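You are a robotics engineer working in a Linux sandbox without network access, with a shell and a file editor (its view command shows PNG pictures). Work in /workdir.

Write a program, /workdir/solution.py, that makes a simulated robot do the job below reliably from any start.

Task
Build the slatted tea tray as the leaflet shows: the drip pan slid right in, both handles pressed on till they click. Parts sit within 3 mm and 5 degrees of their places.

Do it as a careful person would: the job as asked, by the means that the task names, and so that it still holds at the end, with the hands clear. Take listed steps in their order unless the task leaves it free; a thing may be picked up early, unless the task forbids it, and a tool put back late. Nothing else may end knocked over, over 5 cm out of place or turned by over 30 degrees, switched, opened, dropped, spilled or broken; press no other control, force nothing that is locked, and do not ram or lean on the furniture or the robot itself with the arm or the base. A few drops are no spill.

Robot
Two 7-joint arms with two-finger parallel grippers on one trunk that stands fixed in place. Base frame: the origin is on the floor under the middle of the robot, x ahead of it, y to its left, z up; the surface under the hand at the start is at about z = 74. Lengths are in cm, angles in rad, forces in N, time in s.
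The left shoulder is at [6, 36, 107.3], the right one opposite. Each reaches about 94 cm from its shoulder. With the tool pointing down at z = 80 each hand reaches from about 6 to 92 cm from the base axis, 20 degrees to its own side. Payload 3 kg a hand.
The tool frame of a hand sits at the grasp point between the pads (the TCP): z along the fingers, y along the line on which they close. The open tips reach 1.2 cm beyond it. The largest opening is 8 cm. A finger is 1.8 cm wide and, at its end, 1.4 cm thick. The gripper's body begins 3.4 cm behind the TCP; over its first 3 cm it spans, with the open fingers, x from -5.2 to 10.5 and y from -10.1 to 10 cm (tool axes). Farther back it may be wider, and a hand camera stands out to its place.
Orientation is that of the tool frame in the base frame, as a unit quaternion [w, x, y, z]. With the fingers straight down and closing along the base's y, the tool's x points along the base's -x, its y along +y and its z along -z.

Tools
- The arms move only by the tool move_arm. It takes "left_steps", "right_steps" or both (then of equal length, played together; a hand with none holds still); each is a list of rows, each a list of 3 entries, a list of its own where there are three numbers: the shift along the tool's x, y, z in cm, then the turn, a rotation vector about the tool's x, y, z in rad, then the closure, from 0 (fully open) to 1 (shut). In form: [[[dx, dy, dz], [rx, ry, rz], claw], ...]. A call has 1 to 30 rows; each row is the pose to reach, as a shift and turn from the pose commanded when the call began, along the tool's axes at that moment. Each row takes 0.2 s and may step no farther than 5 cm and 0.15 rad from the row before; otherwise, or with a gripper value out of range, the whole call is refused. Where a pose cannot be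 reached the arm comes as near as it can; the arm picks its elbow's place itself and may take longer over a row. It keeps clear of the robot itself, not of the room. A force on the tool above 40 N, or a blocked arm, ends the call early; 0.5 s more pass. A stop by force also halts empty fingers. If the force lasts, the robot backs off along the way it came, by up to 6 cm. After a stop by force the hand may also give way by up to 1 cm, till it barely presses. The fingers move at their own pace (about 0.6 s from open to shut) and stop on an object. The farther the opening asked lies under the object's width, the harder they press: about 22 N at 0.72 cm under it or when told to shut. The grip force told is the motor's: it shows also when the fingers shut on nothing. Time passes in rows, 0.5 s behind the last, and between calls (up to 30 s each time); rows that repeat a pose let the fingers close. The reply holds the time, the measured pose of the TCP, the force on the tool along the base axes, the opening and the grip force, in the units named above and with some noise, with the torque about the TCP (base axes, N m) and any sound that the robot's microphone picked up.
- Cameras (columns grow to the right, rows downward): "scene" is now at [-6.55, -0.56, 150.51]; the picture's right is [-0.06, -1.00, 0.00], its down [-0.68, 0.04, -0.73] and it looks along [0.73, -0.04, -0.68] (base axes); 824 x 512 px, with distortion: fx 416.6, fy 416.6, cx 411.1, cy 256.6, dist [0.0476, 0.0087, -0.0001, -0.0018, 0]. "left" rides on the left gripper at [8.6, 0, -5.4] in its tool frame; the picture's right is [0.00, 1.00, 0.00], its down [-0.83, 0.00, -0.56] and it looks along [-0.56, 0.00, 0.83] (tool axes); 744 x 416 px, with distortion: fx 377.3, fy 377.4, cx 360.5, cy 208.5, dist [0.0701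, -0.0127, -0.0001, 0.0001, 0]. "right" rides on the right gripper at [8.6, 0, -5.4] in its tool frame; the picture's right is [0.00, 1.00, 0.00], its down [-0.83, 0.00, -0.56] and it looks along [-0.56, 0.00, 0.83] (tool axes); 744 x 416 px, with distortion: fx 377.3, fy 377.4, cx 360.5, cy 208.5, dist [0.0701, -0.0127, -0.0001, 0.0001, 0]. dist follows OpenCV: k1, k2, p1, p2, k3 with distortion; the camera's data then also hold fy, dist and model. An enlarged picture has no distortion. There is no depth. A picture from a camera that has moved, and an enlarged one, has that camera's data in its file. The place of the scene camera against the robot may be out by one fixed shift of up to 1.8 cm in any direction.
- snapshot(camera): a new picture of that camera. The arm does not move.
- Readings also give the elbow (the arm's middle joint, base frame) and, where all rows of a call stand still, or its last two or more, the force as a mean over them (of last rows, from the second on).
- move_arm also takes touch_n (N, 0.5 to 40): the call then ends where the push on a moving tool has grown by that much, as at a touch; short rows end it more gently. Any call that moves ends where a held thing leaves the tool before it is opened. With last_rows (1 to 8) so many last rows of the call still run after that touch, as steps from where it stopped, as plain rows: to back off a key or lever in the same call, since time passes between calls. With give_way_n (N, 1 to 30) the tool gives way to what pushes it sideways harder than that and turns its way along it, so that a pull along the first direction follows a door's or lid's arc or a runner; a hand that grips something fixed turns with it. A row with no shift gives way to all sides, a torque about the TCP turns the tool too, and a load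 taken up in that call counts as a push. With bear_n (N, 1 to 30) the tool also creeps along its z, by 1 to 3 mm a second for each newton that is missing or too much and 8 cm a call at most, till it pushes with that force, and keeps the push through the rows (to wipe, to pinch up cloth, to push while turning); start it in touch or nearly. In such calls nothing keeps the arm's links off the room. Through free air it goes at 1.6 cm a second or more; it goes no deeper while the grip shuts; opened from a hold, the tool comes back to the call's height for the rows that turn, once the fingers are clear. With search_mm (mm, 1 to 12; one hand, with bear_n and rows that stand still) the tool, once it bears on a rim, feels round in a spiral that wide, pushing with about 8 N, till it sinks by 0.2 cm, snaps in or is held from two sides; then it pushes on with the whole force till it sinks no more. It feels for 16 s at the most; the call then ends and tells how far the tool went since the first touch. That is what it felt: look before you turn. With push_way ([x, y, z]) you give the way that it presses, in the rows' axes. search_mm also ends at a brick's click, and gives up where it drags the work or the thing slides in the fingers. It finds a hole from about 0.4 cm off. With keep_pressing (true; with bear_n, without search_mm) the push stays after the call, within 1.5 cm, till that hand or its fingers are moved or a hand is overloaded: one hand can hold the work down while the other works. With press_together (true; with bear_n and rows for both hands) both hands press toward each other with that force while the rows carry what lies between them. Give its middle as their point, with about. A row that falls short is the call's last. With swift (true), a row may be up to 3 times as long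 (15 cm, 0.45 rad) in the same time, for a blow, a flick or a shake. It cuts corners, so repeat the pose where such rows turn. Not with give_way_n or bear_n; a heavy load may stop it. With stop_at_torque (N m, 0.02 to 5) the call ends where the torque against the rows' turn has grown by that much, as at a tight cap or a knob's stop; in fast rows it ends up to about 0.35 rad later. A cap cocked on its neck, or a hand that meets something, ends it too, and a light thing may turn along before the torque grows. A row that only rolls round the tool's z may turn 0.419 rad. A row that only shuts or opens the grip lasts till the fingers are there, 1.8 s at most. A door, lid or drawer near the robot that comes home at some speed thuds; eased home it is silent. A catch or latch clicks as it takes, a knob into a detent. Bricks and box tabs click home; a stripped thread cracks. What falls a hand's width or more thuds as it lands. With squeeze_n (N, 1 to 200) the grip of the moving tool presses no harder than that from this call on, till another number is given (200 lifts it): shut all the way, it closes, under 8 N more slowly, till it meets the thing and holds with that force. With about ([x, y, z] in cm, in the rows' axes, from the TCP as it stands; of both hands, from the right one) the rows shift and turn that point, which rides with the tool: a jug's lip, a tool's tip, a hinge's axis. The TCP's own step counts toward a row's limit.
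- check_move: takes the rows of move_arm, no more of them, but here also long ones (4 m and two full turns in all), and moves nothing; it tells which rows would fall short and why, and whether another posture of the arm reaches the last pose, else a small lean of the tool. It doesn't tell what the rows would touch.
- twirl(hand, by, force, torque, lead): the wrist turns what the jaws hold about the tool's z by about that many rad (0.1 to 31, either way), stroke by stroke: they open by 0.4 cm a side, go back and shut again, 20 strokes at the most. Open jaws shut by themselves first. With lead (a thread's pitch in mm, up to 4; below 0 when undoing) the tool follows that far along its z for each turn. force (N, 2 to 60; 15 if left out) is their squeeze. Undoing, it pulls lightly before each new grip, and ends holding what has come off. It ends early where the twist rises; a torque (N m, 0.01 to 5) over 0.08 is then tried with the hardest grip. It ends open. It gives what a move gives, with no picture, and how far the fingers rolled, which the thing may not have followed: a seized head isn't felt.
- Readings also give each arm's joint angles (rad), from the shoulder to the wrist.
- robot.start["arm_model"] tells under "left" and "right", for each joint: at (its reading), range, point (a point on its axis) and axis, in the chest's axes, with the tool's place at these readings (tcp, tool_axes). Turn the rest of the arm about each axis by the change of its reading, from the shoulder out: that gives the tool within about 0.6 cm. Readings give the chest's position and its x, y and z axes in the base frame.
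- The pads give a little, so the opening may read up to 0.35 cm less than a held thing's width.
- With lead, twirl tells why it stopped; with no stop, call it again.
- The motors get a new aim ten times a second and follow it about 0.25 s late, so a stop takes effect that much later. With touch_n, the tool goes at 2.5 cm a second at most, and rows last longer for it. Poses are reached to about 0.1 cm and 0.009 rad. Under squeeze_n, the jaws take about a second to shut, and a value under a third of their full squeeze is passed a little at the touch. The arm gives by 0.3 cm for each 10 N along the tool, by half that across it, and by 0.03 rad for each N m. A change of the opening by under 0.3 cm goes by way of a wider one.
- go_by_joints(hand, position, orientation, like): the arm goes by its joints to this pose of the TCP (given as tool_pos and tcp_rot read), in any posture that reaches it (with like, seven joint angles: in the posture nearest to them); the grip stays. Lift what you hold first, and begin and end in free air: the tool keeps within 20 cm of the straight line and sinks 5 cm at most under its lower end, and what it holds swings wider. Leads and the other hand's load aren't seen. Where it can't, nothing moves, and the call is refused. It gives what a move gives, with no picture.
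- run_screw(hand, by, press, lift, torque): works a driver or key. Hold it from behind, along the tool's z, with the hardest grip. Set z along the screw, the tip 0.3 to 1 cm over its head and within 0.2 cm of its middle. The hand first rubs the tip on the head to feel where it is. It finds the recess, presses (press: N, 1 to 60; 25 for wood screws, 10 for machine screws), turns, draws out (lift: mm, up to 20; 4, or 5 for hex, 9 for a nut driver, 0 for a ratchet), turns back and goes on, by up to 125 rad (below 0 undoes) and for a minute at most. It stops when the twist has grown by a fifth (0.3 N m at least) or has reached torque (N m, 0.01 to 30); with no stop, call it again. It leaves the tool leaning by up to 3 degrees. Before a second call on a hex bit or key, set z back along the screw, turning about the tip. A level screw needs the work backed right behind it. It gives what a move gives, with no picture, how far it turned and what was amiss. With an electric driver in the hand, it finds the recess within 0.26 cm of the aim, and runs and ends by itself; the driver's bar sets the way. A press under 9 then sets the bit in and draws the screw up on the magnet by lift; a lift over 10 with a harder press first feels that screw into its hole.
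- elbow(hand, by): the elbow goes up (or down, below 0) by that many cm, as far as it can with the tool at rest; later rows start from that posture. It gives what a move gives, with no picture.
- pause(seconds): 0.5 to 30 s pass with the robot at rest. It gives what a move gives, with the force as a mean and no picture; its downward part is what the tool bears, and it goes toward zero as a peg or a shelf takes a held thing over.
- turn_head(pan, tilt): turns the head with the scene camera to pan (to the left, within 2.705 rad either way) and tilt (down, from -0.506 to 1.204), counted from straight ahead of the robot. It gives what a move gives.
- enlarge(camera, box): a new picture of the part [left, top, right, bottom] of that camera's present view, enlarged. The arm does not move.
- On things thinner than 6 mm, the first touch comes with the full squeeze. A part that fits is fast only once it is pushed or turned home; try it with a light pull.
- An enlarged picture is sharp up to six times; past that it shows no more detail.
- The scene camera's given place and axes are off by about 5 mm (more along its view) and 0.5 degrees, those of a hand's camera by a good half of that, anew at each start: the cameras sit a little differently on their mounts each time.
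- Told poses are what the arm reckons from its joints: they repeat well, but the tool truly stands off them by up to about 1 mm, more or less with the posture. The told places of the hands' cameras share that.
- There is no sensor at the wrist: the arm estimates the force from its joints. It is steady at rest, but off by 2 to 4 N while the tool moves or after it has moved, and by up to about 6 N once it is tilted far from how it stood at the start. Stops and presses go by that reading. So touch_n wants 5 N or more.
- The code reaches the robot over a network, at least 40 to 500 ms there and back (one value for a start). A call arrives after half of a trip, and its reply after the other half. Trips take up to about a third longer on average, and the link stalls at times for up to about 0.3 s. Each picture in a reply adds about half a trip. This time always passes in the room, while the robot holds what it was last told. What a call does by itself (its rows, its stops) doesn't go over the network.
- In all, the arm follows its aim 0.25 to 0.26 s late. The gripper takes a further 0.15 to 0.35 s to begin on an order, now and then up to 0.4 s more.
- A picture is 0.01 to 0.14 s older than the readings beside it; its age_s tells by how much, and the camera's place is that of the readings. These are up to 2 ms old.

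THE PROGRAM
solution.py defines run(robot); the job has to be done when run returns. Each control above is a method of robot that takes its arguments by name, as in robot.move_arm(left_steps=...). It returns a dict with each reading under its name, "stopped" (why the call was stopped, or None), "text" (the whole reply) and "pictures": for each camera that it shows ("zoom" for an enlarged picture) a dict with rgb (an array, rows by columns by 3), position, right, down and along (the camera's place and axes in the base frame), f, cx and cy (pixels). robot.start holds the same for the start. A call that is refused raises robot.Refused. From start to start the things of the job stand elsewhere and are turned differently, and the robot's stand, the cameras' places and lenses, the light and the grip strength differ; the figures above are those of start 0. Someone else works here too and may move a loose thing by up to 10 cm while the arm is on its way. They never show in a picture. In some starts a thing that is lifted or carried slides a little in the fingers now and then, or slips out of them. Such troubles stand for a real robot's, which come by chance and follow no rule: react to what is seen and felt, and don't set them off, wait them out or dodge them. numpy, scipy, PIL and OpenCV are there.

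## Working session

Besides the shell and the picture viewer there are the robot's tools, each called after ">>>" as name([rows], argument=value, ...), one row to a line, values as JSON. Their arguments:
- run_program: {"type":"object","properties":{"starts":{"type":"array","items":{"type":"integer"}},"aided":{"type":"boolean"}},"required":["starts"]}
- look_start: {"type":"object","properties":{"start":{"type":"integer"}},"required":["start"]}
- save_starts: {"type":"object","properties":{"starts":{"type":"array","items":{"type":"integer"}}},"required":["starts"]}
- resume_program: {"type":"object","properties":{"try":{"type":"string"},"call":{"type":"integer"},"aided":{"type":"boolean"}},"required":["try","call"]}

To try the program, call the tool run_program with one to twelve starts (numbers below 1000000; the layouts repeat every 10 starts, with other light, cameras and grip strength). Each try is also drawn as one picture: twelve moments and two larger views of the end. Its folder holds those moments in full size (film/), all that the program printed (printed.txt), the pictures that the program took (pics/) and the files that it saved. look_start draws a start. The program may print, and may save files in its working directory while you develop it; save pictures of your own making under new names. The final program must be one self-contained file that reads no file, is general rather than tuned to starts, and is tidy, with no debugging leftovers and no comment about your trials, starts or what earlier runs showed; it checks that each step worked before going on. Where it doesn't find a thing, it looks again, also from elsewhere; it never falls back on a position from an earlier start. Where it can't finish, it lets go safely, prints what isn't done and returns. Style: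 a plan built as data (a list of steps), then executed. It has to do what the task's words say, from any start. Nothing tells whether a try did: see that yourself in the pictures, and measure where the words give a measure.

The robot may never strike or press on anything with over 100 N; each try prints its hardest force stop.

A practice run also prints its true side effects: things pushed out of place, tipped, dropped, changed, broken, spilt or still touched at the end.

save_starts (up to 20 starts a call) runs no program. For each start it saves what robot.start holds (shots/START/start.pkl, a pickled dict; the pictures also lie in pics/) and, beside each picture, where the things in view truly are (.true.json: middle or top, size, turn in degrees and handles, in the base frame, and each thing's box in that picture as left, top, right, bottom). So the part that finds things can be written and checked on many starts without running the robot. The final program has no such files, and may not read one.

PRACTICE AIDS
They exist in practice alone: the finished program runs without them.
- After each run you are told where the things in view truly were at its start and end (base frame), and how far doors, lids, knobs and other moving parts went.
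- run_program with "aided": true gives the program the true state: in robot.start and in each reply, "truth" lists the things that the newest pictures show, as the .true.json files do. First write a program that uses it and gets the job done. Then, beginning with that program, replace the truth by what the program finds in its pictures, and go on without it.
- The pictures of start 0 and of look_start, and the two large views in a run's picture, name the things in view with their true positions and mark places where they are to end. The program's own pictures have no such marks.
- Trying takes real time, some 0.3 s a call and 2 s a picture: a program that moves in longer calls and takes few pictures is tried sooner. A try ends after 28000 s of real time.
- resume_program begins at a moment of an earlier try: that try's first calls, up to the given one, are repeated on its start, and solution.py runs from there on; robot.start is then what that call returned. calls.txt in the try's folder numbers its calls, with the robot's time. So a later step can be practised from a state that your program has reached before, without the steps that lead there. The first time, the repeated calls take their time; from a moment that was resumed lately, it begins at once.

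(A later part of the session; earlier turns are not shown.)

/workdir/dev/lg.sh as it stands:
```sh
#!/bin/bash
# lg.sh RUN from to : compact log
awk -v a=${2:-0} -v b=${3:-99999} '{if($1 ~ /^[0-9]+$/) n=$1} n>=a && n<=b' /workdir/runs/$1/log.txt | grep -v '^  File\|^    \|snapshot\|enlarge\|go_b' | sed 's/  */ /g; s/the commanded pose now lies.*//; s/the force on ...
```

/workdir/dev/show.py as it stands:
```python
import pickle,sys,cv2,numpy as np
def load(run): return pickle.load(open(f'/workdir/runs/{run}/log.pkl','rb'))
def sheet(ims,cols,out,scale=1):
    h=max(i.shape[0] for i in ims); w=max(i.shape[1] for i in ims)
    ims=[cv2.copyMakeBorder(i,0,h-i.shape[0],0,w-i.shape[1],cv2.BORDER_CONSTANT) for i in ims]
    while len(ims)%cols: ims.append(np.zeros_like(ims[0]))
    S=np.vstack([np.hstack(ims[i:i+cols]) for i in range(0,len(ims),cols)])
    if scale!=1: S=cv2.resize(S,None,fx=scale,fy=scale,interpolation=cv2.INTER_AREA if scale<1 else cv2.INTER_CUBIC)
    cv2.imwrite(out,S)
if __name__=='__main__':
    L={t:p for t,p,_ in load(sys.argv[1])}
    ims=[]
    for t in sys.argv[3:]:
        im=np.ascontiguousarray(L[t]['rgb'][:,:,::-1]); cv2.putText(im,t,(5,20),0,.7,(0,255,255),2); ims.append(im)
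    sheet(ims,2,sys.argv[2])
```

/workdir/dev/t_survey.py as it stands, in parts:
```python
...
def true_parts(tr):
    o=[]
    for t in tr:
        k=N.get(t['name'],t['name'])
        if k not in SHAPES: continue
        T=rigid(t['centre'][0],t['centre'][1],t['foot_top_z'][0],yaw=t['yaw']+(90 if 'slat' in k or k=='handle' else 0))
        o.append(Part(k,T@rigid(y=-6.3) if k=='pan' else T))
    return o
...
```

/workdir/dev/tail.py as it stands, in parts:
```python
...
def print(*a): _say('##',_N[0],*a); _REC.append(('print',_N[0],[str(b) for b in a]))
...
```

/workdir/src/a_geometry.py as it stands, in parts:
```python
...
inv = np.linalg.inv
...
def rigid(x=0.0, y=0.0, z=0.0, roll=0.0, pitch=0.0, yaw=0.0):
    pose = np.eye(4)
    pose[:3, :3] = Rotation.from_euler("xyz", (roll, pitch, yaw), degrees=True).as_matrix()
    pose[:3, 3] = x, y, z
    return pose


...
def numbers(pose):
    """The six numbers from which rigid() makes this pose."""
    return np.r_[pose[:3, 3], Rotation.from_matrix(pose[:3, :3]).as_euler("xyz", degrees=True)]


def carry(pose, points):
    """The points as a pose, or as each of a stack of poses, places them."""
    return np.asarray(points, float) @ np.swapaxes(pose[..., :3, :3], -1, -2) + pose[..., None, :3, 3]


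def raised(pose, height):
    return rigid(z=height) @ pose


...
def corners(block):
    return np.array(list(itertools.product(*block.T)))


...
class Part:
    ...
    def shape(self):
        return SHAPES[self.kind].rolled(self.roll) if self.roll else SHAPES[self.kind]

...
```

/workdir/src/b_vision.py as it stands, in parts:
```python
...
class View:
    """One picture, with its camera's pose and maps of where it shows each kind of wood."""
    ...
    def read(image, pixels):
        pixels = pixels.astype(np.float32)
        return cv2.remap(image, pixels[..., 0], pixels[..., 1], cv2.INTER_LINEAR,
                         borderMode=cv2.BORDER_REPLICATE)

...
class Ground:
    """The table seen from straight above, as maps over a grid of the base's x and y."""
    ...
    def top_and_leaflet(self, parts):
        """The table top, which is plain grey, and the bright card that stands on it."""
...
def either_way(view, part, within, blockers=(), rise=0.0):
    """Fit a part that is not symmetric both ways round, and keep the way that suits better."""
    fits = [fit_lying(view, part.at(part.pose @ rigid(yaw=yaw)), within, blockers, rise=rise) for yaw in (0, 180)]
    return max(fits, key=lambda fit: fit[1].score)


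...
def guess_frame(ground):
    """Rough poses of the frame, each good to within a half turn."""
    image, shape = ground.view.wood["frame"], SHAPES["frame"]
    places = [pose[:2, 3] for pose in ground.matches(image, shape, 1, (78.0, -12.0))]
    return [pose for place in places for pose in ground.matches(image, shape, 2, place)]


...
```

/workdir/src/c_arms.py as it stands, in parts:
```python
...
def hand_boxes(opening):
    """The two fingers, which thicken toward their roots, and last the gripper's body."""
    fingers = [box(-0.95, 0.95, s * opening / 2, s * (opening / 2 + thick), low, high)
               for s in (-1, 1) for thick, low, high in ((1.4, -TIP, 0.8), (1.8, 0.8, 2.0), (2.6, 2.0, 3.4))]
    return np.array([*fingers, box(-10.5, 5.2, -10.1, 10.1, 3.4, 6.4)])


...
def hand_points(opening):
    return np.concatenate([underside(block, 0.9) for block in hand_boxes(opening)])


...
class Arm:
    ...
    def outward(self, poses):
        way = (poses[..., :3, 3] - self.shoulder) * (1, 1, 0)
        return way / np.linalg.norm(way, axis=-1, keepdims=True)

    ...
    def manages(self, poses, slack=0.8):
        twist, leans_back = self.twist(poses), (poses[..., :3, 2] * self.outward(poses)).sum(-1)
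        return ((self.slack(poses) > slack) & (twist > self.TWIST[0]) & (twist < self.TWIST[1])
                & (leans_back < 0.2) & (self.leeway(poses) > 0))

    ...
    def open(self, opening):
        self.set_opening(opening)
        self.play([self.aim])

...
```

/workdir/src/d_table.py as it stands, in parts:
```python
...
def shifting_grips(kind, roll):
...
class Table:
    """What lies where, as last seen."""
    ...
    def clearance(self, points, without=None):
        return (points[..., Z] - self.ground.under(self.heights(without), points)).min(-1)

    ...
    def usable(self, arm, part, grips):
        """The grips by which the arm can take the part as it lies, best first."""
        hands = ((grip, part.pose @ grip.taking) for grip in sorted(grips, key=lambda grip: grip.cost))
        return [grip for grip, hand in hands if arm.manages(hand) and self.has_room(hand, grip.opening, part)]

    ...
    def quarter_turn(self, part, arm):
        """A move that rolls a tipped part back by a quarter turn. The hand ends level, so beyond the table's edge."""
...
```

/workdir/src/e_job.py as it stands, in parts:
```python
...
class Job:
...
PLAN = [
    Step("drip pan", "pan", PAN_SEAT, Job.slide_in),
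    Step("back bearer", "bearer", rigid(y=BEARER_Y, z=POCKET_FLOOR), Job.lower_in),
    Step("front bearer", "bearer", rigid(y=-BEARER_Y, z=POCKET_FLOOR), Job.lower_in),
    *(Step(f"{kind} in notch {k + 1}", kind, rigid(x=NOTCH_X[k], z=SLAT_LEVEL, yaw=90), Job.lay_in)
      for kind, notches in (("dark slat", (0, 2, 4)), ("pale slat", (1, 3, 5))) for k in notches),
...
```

```bash
cd /workdir && dev/lg.sh 022_start3 136 212 200 | grep -v "^ fit"
```

```text
## 136 moving: stray [ 73.6 -29.4 78.13] (0, array([ 71.77, -27.39, 78.08, 0. , 7.54, 107.4 ])) 0.8449281270573353
## 136 taking up the stray bearer
137 r move 26 [ 74.56 -32.98 89.24 0.16 -3.08 -36. ] w 3.67 F [-2.0, 0.5, 0.8] t 290.4 
138 r move 5 [ 73.64 -33.32 88.33 0. -3.85 -73.07] w 3.67 F [-0.5, -0.3, 0.5] t 292.0 
139 r move 2 [ 73.59 -33.17 83.34 -0.04 -4.01 -72.66] w 3.67 F [-1.3, 0.6, 0.3] t 293.1 
140 r move 5 {'touch_n': 10.0} [ 73.57 -33.25 80.77 -0.01 -3.85 -72.66] w 3.67 F [-0.8, 0.0, 0.8] t 294.7 
141 r move 1 [ 73.57 -33.21 80.79 0.09 -3.62 -72.34] w 1.72 F [-1.2, -0.4, 2.2] t 295.9 
142 r move 14 [ 70.2 -50.78 76.88 0.26 3.81 -74.95] w 1.72 F [0.5, 0.4, 0.2] t 299.4 
143 r move 4 {'touch_n': 10.0} [ 70.2 -50.76 76.02 0.21 4.06 -74.95] w 1.72 F [0.3, 0.5, 1.1] t 300.8 
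144 r move 1 [ 70.2 -50.76 76.01 0.21 4.06 -74.95] w 3.63 F [-0.6, 0.3, 1.3] t 302.1 
145 r move 14 [ 65.1 -24.93 95.92 -0.34 0.34 -0.12] w 3.63 F [-0.3, 0.0, -1.1] t 305.5 
 survey real 406 cpu 55 frame [ 75.87 -24.87 109.77] bearer[61,-41,105] pale s[64,18,143] pale s[60,2,43] bearer[68,-44,105] pale s[64,10,174] dark s[83,9,157] dark s[81,21,116] dark s[84,1,175] handl
149 r move 15 [ 82.86 -24.35 88.49 0.22 -0.12 110.52] w 8.0 F [-0.4, 0.6, 0.6] t 318.5 
## 150 moving: drip pan [-0.09 -0.02 -0.01 -0. -0.23 0.04] 0.97
151 r move 8 [ 67.66 -44.19 83.43 -8.93 -0.05 105.09] w 2.61 F [-0.3, 0.0, 0.0] t 321.3 
 sides {'bearer': 1.11, 90: 1.6, 180: 1.39}
## 152 back bearer: the bearer lies on another face than it seemed to
153 r move 1 [ 67.67 -44.17 83.46 -9.02 -0.11 105.1 ] w 3.43 F [-1.4, -0.5, 0.1] t 323.8 
154 r move 4 [ 67.08 -44.41 87.43 -8.93 -0.05 105.09] w 3.43 F [0.3, 0.3, 1.0] t 325.2 
155 r move 16 [ 64.96 -24.95 96.03 -0.23 -0.23 -0.11] w 3.43 F [-0.7, -0.2, 0.7] t 329.1 
 survey real 437 cpu 60 frame [ 75.87 -24.89 109.77] bearer[61,-41,105] pale s[64,18,143] pale s[60,2,43] bearer90[68,-45,105] pale s[64,10,175] dark s[83,9,157] dark s[81,21,116] dark s[84,1,175] han
159 r move 16 [ 60.83 -41.24 83.58 -0.16 0.02 105.27] w 2.61 F [-0.6, -0.2, 0.7] t 340.6 
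 sides {'bearer': 1.79, 90: 0.87, 180: 1.87}
161 r move 2 [ 61.04 -41.45 78.6 -0.16 0.02 105.21] w 2.61 F [-0.7, -0.7, 0.9] t 342.7 
162 r move 5 {'touch_n': 10.0} [ 61.06 -41.53 75.92 -0.09 -0.07 105.11] w 2.61 F [-0.9, -1.4, 0.7] t 344.4 
163 r move 1 [ 61.05 -41.53 75.92 -0.09 -0.07 105.11] w 1.25 F [-1.1, -1.2, 1.1] t 345.4 
164 r move 12 [ 72.98 -29.26 86.54 -0.03 -0.16 109.95] w 1.25 F [-0.4, 0.4, 0.1] t 348.6 
166 r move 1 [ 73.28 -29.99 85.47 -0.03 -0.16 109.95] w 1.25 F [-1.8, -0.2, 0.7] t 349.9 
## 167 moving: held [ 0.12 0.03 -0.01 -0.02 -0.29 0.12] 0.914875266107631 -0.061032095758322136
## 167 moving: now [-0.1 -0.03 1.79 0. 0. -0.17]
168 r move 11 [ 71.93 -26.31 82.07 -14.68 -2.33 109.68] w 1.25 F [-1.2, 0.8, -0.4] t 353.2 
169 r move 20 [ 71.98 -26.62 80.68 0. 0. 109.7 ] w 1.25 F [-0.2, -0.2, 1.5] t 357.8 
170 r move 8 {'touch_n': 8.0} [ 72.01 -26.51 78.53 -0.16 0.03 109.54] w 1.25 F [-1.6, 0.4, 1.3] t 360.1 
171 r move 1 [ 71.99 -26.53 78.44 -0.16 0.03 109.54] w 2.15 F [-1.6, 0.9, 0.9] t 361.3 
172 r move 2 [ 72.02 -26.53 82.42 -0.09 -0.07 109.7 ] w 2.15 F [-1.0, -0.1, 1.0] t 362.3 
173 r move 5 [ 80. -27.27 90.54 0.16 -0.03 111.09] w 8.0 F [0.2, 0.0, 0.6] t 364.1 
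## 174 moving: back bearer [ 0.08 -0.01 -0.04 0. -0.07 -0.07] 0.91
## 174 moving the bearer with the right hand
175 r move 26 [ 70.02 -50.04 83.49 0.16 -0.02 -74.79] w 2.85 F [-0.9, -1.3, 2.2] t 371.6 
 sides {90: 1.54, 'bearer': 0.8, 180: 0.88}
177 r move 2 [ 70.01 -49.9 78.37 0. 0. -74.73] w 2.85 F [-2.2, -0.6, 1.0] t 373.3 
178 r move 5 {'touch_n': 10.0} [ 69.96 -49.94 75.81 -0.16 0.02 -74.63] w 2.85 F [-0.8, 1.9, 0.2] t 375.0 
179 r move 1 [ 69.97 -49.93 75.82 0. 0. -74.63] w 1.72 F [-0.8, 1.0, -0.6] t 376.2 
180 r move 9 [ 59.44 -43.95 76.83 -0.24 -0.08 -89.84] w 1.72 F [-0.7, -0.2, -0.4] t 378.7 
181 r move 4 {'touch_n': 10.0} [ 59.47 -44.04 75.88 -0.24 -0.08 -89.84] w 1.72 F [-1.0, -0.7, 0.3] t 380.1 
182 r move 1 [ 59.47 -44.03 75.89 -0.24 -0.08 -89.84] w 2.81 F [-0.7, -0.8, 0.6] t 381.6 
183 r move 16 [ 65.03 -25.07 95.96 -0.46 -0.23 0.12] w 2.81 F [-0.5, -0.6, -0.3] t 385.5 
 survey real 520 cpu 66 frame [ 75.51 -25.14 110.06] pale s[60,2,43] pale s[64,18,143] bearer[59,-38,90] pale s[64,10,174] dark s[83,9,157] dark s[81,21,116] dark s[84,1,175] handle[65,-6,177] handle[
187 r move 13 [ 58.84 -38.08 83.52 0.16 0. 89.84] w 2.61 F [-0.7, -0.1, 1.6] t 396.3 
 sides {'bearer': 1.14, 90: 1.39, 180: 1.4}
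## 188 front bearer: the bearer lies on another face than it seemed to
189 r move 1 [ 58.84 -38.08 83.51 0.16 0. 89.68] w 3.43 F [-0.9, 0.2, 0.4] t 398.8 
190 r move 5 [ 58.86 -38.06 87.5 0.16 0. 89.68] w 3.43 F [-0.7, 0.4, -0.1] t 400.4 
191 r move 12 [ 64.99 -24.99 96.07 0. 0. -0.34] w 3.43 F [-1.4, -0.5, 0.3] t 403.5 
 survey real 545 cpu 71 frame [ 75.52 -25.14 110.04] pale s[60,2,43] pale s[64,18,143] bearer90[59,-38,90] dark s[83,9,157] pale s[65,10,174] dark s[84,1,175] dark s[81,21,116] handle[65,-6,177] handl
## 193 moving the bearer with the right hand
195 r move 14 [ 59.41 -44.08 83.35 0.16 -0. 90.16] w 2.81 F [0.0, -0.1, -0.5] t 416.3 
 sides {90: 1.33, 'bearer': 0.74, 180: 0.67}
197 r move 2 [ 59.44 -44.06 78.38 0.16 0. 90. ] w 2.81 F [-0.7, 0.2, 1.3] t 418.7 
198 r move 5 {'touch_n': 10.0} [ 59.48 -44.08 75.83 0.16 -0. 90.16] w 2.81 F [-0.8, -1.6, 0.3] t 420.4 
199 r move 1 [ 59.48 -43.97 75.81 0.08 -0.08 90.16] w 1.72 F [-1.1, -0.7, -0.4] t 421.7 
200 r move 5 [ 59.5 -41.01 76.88 0.16 0. 90. ] w 1.72 F [-1.9, -0.3, 0.7] t 423.3 
201 r move 4 {'touch_n': 10.0} [ 59.53 -41.04 75.84 0.16 0. 90. ] w 1.72 F [-0.6, -1.6, -0.6] t 424.8 
202 r move 1 [ 59.52 -41.03 75.84 -0.4 0.08 90.08] w 2.85 F [-1.0, -1.0, -0.4] t 426.3 
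203 r move 16 [ 64.97 -24.93 95.96 -0.34 -0.12 -0.23] w 2.85 F [-2.9, -1.5, 0.1] t 430.1 
 survey real 579 cpu 76 frame [ 75.51 -25.15 110.01] pale s[64,18,143] pale s[60,2,43] bearer[59,-35,90] dark s[81,21,116] dark s[83,9,157] pale s[64,10,175] dark s[84,1,175] handle[65,-6,177] handle[
207 r move 15 [ 58.71 -35.24 83.48 -8.84 -0.12 89.52] w 2.61 F [-1.7, 0.4, 1.5] t 442.6 
 sides {'bearer': 1.07, 90: 1.41, 180: 1.28}
## 208 front bearer: the bearer lies on another face than it seemed to
209 r move 1 [ 58.7 -35.24 83.48 -8.84 -0.12 89.52] w 3.43 F [-1.3, 0.5, 1.6] t 445.4 
210 r move 5 [ 58.09 -35.26 87.44 -8.84 -0.13 89.36] w 3.43 F [-0.7, 0.4, -0.2] t 447.0 
211 r move 14 [ 64.95 -24.94 95.99 -0.23 -0.11 0.11] w 3.43 F [-1.5, 0.0, 0.8] t 450.6 
```

```bash
cd /workdir && cat dev/t_turn.py; sed -n 1,60p dev/ov.py; dev/lg.sh 022_start8 137 245 200 | grep  "^##\|survey\|sides" | cut -c1-330
```

```text
import sys,time; sys.path.insert(0,'dev')
from t_survey import true_parts,load,sheet
import glob,pickle
for f in sorted(glob.glob('src/*.py')): exec(open(f).read())
np.set_printoptions(precision=1,suppress=True,linewidth=200)
class R: Refused=KeyError
for k in map(int,sys.argv[1:] or range(10)):
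    L={t:p for t,p,_ in load(f'004_start{k}')};tr=true_parts(L['truth']);r=R();r.start=pickle.load(open(f'shots/{k}/start.pkl','rb'))
    j=Job(r,PLAN);v=View(L['table']);g=Ground(v,74.)
    f=max([either_way(v,Part('frame',p),2.) for p in guess_frame(g)],key=lambda f:f[1].score)[0];v.pose=rigid(*(tr[0].pose-f.pose)[:3,3])@v.told
    t0=time.time();print(len(find_loose(g,collections.Counter(s.kind for s in PLAN),[tr[0]])),round(time.time()-t0,1))
    top,leaf=g.top_and_leaflet(tr);T=Table(g,top,leaf,tr[0],[],tr[1:]);print(k,T.front,g.y[top].min())
    for p in tr:
        h=next(T.hooks(p,j.arms),None); s=(h[0].side,numbers(h[1]),h[2]) if h else None
        if ROLLS[p.kind]:
            p.roll=90;t0=time.time();m=T.quarter_turn(p,j.right);p.roll=0
            print(' ',p.kind,numbers(p.pose)[[0,1,5]],*((round(m.cost,1),numbers(m.goal),numbers(m.grip.held)[[0,4,5]],numbers(m.goal@m.grip.held)) if m.grip else ['none']),round(time.time()-t0,1),'hook',s and s[1][[0,1,4]])
        else: print(' ',p.kind,s)
# usage: ov.py RUN n[,n..] [scale] [cols] : pictures of calls n with the fits drawn (n+ 'r' raw, 'c' colour maps)
import sys,glob,json,pickle; sys.path.insert(0,'dev')
from show import sheet
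for f in sorted(glob.glob('/workdir/src/*.py')): exec(open(f).read())
np.set_printoptions(precision=2,suppress=True,linewidth=200)
def rec(run): return pickle.load(open(f'/workdir/runs/{run}/rec.pkl','rb'))
def picture(run,R,n):
    c=[r for r in R if r[0]=='call' and r[1]==n][0]; (cam,p),=c[4]['pictures'].items()
    calls=[r[1] for r in R if r[0]=='call' and r[4].get('pictures')]; fs=[f for f in sorted(glob.glob(f'/workdir/runs/{run}/pics/*.png'),key=lambda f:int(f.split('/')[-1].split('_')[0])) if '/000_' not in f]
    f=fs[len(fs)-len(calls)+calls.index(n)]
    return dict(p,rgb=cv2.imread(f)[:,:,::-1].copy())
def view(run,R,n):
    fits=[r for r in R if r[0]=='fit' and r[1]==n]; p=picture(run,R,n)
    v=View(p,white=fits[0][7] if fits else None,fingers=fits[0][6] if fits else ())
    if fits: v.pose=fits[-1][4]
    return v,p,fits
if __name__=='__main__':
    run=sys.argv[1];R=rec(run);ims=[]
    for t in sys.argv[2].split(','):
        v,p,fits=view(run,R,int(t.rstrip('rc')));im=p['rgb'][:,:,::-1].copy()
        if t[-1]=='c': im=(np.dstack([v.wood[k] for k in('dark','frame','pale')])*255).astype(np.uint8)
        im=cv2.resize(im,None,fx=2,fy=2,interpolation=cv2.INTER_CUBIC)
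        last={}
        for f in fits: last[f[2] if v.fingers else len(last)]=f
        for f in (last.values() if t[-1]!='r' else ()):
            if not v.fingers and sum(f[8][:3])<2.1: continue
            for u,w in Edges(v,SHAPES[f[2]] if isinstance(f[2],str) else SHAPES[f[2][0]].rolled(f[2][1]),inv(v.pose)@f[3],f[5]).pixels: cv2.circle(im,(int(2*u+1),int(2*w+1)),1,(255,255,0) if f[2]=='frame' else (0,255,0),-1)
        cv2.putText(im,t,(5,40),0,1.4,(0,255,255),3);ims.append(im)
    sheet(ims,int(sys.argv[4]) if len(sys.argv)>4 else 2,'/workdir/pics/a.png',float(sys.argv[3]) if len(sys.argv)>3 else .5)
## 137 moving: stray [ 72.4 -27.6 78.15] (0, array([ 72.03, -26.6 , 77.46, 0. , 14.41, 88.41])) 0.8396852491806366
## 137 taking up the stray bearer
 survey real 386 cpu 55 frame [ 76.32 -23.77 90.67] bearer[58,-27,96] pale s[61,17,136] dark s[82,0,3] dark s[87,8,159] pale s[66,7,175] bearer[64,-42,90] dark s[77,18,133] pale s[70,20,93] handle[61,
## 150 moving: drip pan [-0.09 -0.18 -0.08 0. 0.12 -0.13] 0.99
 sides {'bearer': 1.71, 90: 0.97, 180: 1.75}
## 154 back bearer: the right hand did not get there (stopped in row 5 (right hand): TOUCH; 
 survey real 419 cpu 59 frame [ 76.31 -23.76 90.66] bearer[60,-35,96] pale s[61,17,136] dark s[87,8,158] dark s[82,0,3] pale s[66,7,175] pale s[70,20,93] dark s[77,18,133] bearer[64,-42,90] handle[61,
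 sides {'bearer': 1.78, 90: 0.97, 180: 1.85}
## 169 moving: held [ 0.1 -0.05 -0. -0.25 -0.22 -0.05] 0.9375574591391902 -0.09815264905228105
## 169 moving: now [-0.09 0.05 1.75 -0. 0. 0.1 ]
## 176 moving: back bearer [-0.01 -0.02 -0.06 -0. -0.08 -0.09] 0.94
## 176 moving the bearer with the right hand
 sides {'bearer': 0.77, 90: 1.32, 180: 0.82}
## 178 front bearer: the bearer lies on another face than it seemed to
 survey real 491 cpu 66 frame [ 75.87 -23.93 91.1 ] pale s[61,17,136] dark s[87,8,158] dark s[82,0,3] pale s[66,7,175] bearer90[64,-42,90] pale s[70,20,93] dark s[77,18,133] handle[61,-13,136] handle[
## 183 moving the bearer with the right hand
 sides {90: 1.34, 'bearer': 0.54, 180: 0.67}
 survey real 525 cpu 71 frame [ 75.86 -23.93 91.08] pale s[61,17,136] dark s[87,8,158] dark s[82,0,3] bearer[60,-37,91] pale s[66,7,175] pale s[70,20,93] dark s[77,18,133] handle[61,-13,136] handle[64
 sides {'bearer': 1.12, 90: 1.41, 180: 1.35}
## 198 front bearer: the bearer lies on another face than it seemed to
 survey real 550 cpu 76 frame [ 75.88 -23.93 91.07] pale s[61,17,136] dark s[87,8,159] dark s[82,0,3] bearer90[60,-37,90] pale s[66,7,175] dark s[77,18,133] pale s[70,20,93] handle[61,-13,136] handle[
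## 203 moving the bearer with the right hand
 sides {90: 1.38, 'bearer': 0.67, 180: 0.78}
 survey real 584 cpu 81 frame [ 75.87 -23.94 91.09] pale s[61,17,136] dark s[87,8,158] bearer[63,-37,91] pale s[66,7,175] dark s[82,0,3] pale s[70,20,93] dark s[77,18,133] handle[61,-13,135] handle[64
 sides {'bearer': 1.1, 90: 1.41, 180: 1.34}
## 218 front bearer: the bearer lies on another face than it seemed to
 survey real 606 cpu 85 frame [ 75.87 -23.94 91.09] pale s[61,17,136] dark s[87,8,158] dark s[82,0,3] bearer90[63,-37,90] pale s[66,7,175] pale s[70,20,93] dark s[77,18,133] handle[61,-13,136] handle[
## 223 moving the bearer with the right hand
 sides {90: 1.13, 'bearer': 0.67, 180: 0.84}
## 226 front bearer: the bearer is no longer where it was
 survey real 629 cpu 90 frame [ 75.87 -23.92 91.1 ] pale s[61,17,136] dark s[87,8,158] dark s[82,0,3] pale s[66,7,175] dark s[77,18,133] pale s[70,20,93] handle[61,-13,136] handle[64,-3,35]
## 234 moving: front bearer [-0.05 0.02 -0.01 0. -0.27 0.44] 0.13
## 242 moving: stray [ 59.8 -33. 78.15] (0, array([ 62.53, -37.08, 74.08, 0. , -0.01, -89.09])) 0.9002759271918978
## 242 taking up the stray bearer
```

```bash
cd /workdir && python3 dev/t_turn.py 3 8 2>&1 | cut -c1-200; python3 dev/ov.py 022_start3 152,176,188,196 0.45 2
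```

```text
11 3.4
3 54.0 -66.0
  frame ('right', array([ 76.3, -14.3,  78.2,   0. ,   0. ,  16.3]), array([-1. , -0.1,  0. ]))
  pan ('right', array([ 79.5, -34.4,  75.7,   0. ,   0. ,  86.6]), array([-0.6,  0.8,  0. ]))
  bearer [ 60.6 -24.2 116. ] none 0.1 hook [ 59.3 -26.4   0. ]
  bearer [ 68.9 -24.   91. ] none 0.0 hook [ 68.9 -30.3   0. ]
  dark slat [84.3  1.1 -5. ] none 0.0 hook None
  pale slat [60.2  1.6 43. ] none 0.1 hook [59.3  4.   0. ]
  dark slat [ 82.4   9.2 157. ] none 0.0 hook [79.2 10.3  0. ]
  pale slat [64.4  9.9 -6. ] none 0.1 hook [64.2 12.5  0. ]
  dark slat [ 80.3  20.5 -63. ] none 0.0 hook [82.8 21.5  0. ]
  pale slat [ 63.4  17.7 -37. ] none 0.1 hook [64.  17.1  0. ]
  handle [64.8 -6.4 -3. ] -1.7 [ 57.  -28.   75.6 -78.    0.   90. ] [0. 0. 0.] [ 55.7 -28.   76.8 -78.    0.   90. ] 0.0 hook [64.4 -3.8  0. ]
  handle [ 60.5 -12.4   7. ] -1.7 [ 57.  -28.   75.6 -78.    0.   90. ] [0. 0. 0.] [ 55.7 -28.   76.8 -78.    0.   90. ] 0.0 hook [ 58.7 -11.5   0. ]
11 3.8
8 54.5 -66.0
  frame ('right', array([ 75.5, -14.7,  78.2,   0. ,   0. ,  16.2]), array([-1., -0.,  0.]))
  pan ('right', array([ 72.1, -32.5,  75.9,   0. , -15. ,  -0.9]), array([-0.3,  0.9,  0. ]))
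  bearer [ 58.1 -26.9 -85. ] none 0.2 hook [ 56.9 -28.8   0. ]
  bearer [ 62.9 -29.2 -90. ] none 0.1 hook [ 62.8 -29.4   0. ]
  dark slat [82.4 -0.3  3. ] none 0.1 hook None
  pale slat [ 66.2   7.  175. ] none 0.1 hook [66.2  9.6  0. ]
  dark slat [ 86.8   8.  -22. ] none 0.1 hook [ 83.3   9.2 -15. ]
  pale slat [ 61.3  17.2 -44. ] none 0.1 hook [61.  19.4  0. ]
  dark slat [ 77.3  18.2 133. ] none 0.1 hook [79.8 18.9  0. ]
  pale slat [69.8 19.8 92. ] none 0.1 hook [72.6 15.2  0. ]
  handle [  64.2   -3.  -146. ] none 0.0 hook [63.8 -0.5  0. ]
  handle [ 66.1 -15.1 150. ] none 0.0 hook [ 66.5 -15.5   0. ]
```

View /workdir/pics/a.png

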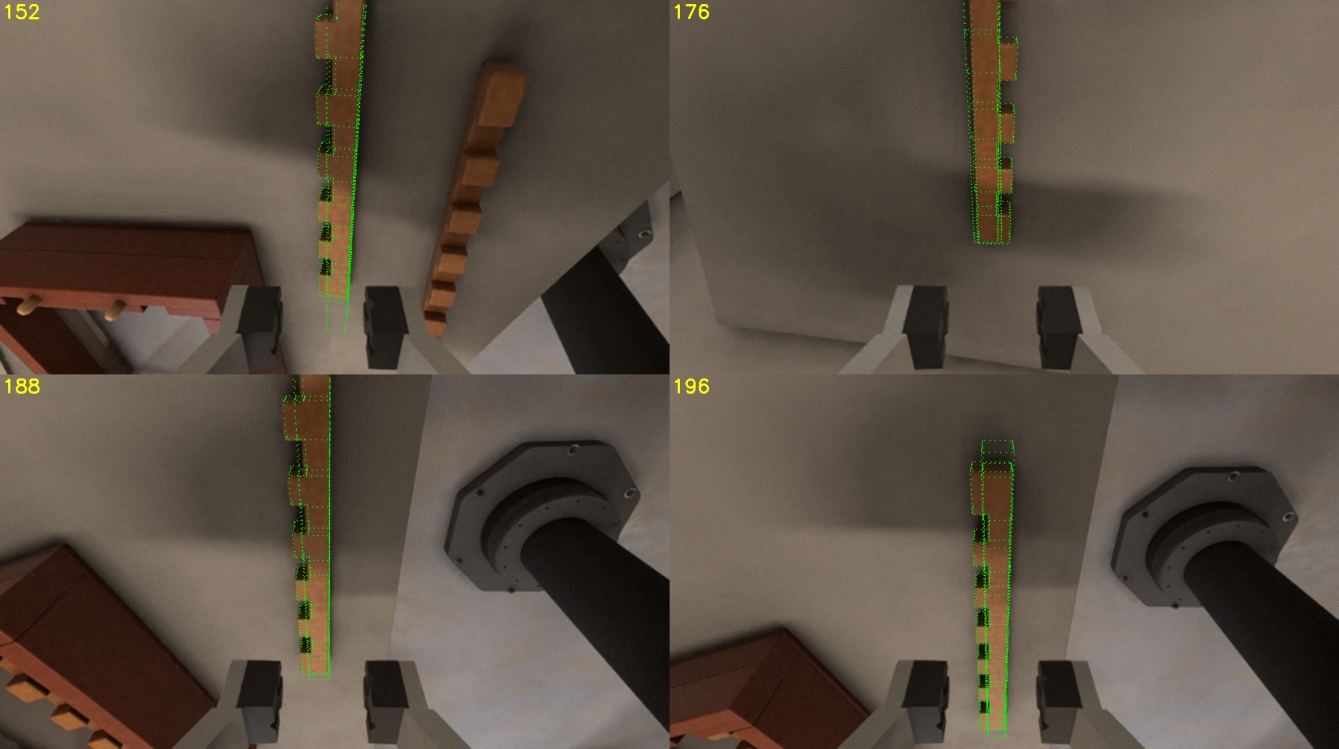

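```bash
cd /workdir && cat > dev/t_turn2.py <<'E'
import sys,time; sys.path.insert(0,'dev')
from t_survey import true_parts,load,sheet
import glob,pickle
for f in sorted(glob.glob('src/*.py')): exec(open(f).read())
np.set_printoptions(precision=2,suppress=True,linewidth=200)
class R: Refused=KeyError
k=3
L={t:p for t,p,_ in load(f'004_start{k}')};tr=true_parts(L['truth']);r=R();r.start=pickle.load(open(f'shots/{k}/start.pkl','rb'))
j=Job(r,PLAN);v=View(L['table']);g=Ground(v,74.)
f=max([either_way(v,Part('frame',p),2.) for p in guess_frame(g)],key=lambda f:f[1].score)[0];v.pose=rigid(*(tr[0].pose-f.pose)[:3,3])@v.told
top,leaf=g.top_and_leaflet(tr);arm=j.right
for kind in ('bearer','pale slat'):
    part=Part(kind,rigid(64,-30,74,yaw=90),90);T=Table(g,top,leaf,tr[0],[],[part]);T.unknown&=False;self=T
    after = Part(part.kind, None, part.roll - 90).shape
    places = self.places(1.5, 15.0, slice(self.front + 2.0, self.front + 6.1, 0.5))
    goals = raised(places, 0.25) @ rigid(roll=12.0) @ after.upright @ inv(part.shape.upright)
    facing = -(goals[:, :3, Z] * arm.outward(goals)).sum(1)
    goals=goals[(facing>.4)&(np.abs(places[:, Y, 3] + 10.0) < 26.0)]
    for grip in T.usable(arm,part,shifting_grips(kind,90))[:30:2]:
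        h=goals@grip.held;a=arm.manages(h,1.2);b=T.clearance(carry(h,corners(hand_boxes(0.)[-1])),part)>0;c=T.clearance(carry(h,hand_points(grip.opening)),part)
        print(kind,numbers(grip.held)[[0,4,5]],a.sum(),(a&b).sum(),(a&b&(c>.15)).sum(),c[a&b].max(initial=-99))
    print(T.quarter_turn(part,arm).cost)
E
python3 dev/t_turn2.py
```

```text
bearer [-5.5  0.   0. ] 2797 790 27 3.837959369092431
bearer [0. 0. 0.] 2797 550 0 -1.688574575053579
bearer [ -5.71 -10.     0.  ] 2787 801 39 31.75817903150572
bearer [ -5.29 -10.   180.  ] 1615 92 0 -1.7228728869684318
bearer [ -5.87 -18.     0.  ] 2752 732 39 31.430379583277258
bearer [ -5.13 -18.   180.  ] 1507 46 0 -2.290633070664711
bearer [  5.13 -18.     0.  ] 2797 175 0 -2.290633070664711
bearer [ -0.21 -10.     0.  ] 2797 460 0 -1.7228728869684318
bearer [ -0.21  10.   180.  ] 1917 187 0 -1.7228728869684318
bearer [-2.59 10.    0.  ] 2797 515 0 -1.7228728869684318
bearer [  2.59 -10.     0.  ] 2797 315 0 -1.7228728869684318
bearer [ -0.37 -18.     0.  ] 2797 420 0 -1.7496104085558954
bearer [ -0.37  18.   180.  ] 2091 205 0 -1.7496104085558954
bearer [-2.43 18.    0.  ] 2797 420 0 -1.7496104085558954
bearer [  2.43 -18.     0.  ] 2797 260 0 -1.7496104085558954
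inf
pale slat [-5.5  0.   0. ] 2797 790 27 3.691237228982345
pale slat [0. 0. 0.] 2797 550 0 -1.688574575053579
pale slat [ -5.71 -10.     0.  ] 2787 801 39 31.684817961450676
pale slat [ -5.29 -10.   180.  ] 1615 92 0 -1.7228728869684318
pale slat [ -5.87 -18.     0.  ] 2750 732 39 31.357018513222215
pale slat [ -5.13 -18.   180.  ] 1507 46 0 -2.290633070664711
pale slat [  5.13 -18.     0.  ] 2797 175 0 -2.290633070664711
pale slat [ -0.21 -10.     0.  ] 2797 460 0 -1.7228728869684318
pale slat [ -0.21  10.   180.  ] 1917 187 0 -1.7228728869684318
pale slat [-2.59 10.    0.  ] 2797 515 0 -1.7228728869684318
pale slat [  2.59 -10.     0.  ] 2797 315 0 -1.7228728869684318
pale slat [ -0.37 -18.     0.  ] 2797 420 0 -1.7496104085559097
pale slat [ -0.37  18.   180.  ] 2091 205 0 -1.7496104085559097
pale slat [-2.43 18.    0.  ] 2797 420 0 -1.7496104085559097
pale slat [  2.43 -18.     0.  ] 2797 260 0 -1.7496104085559097
inf
```

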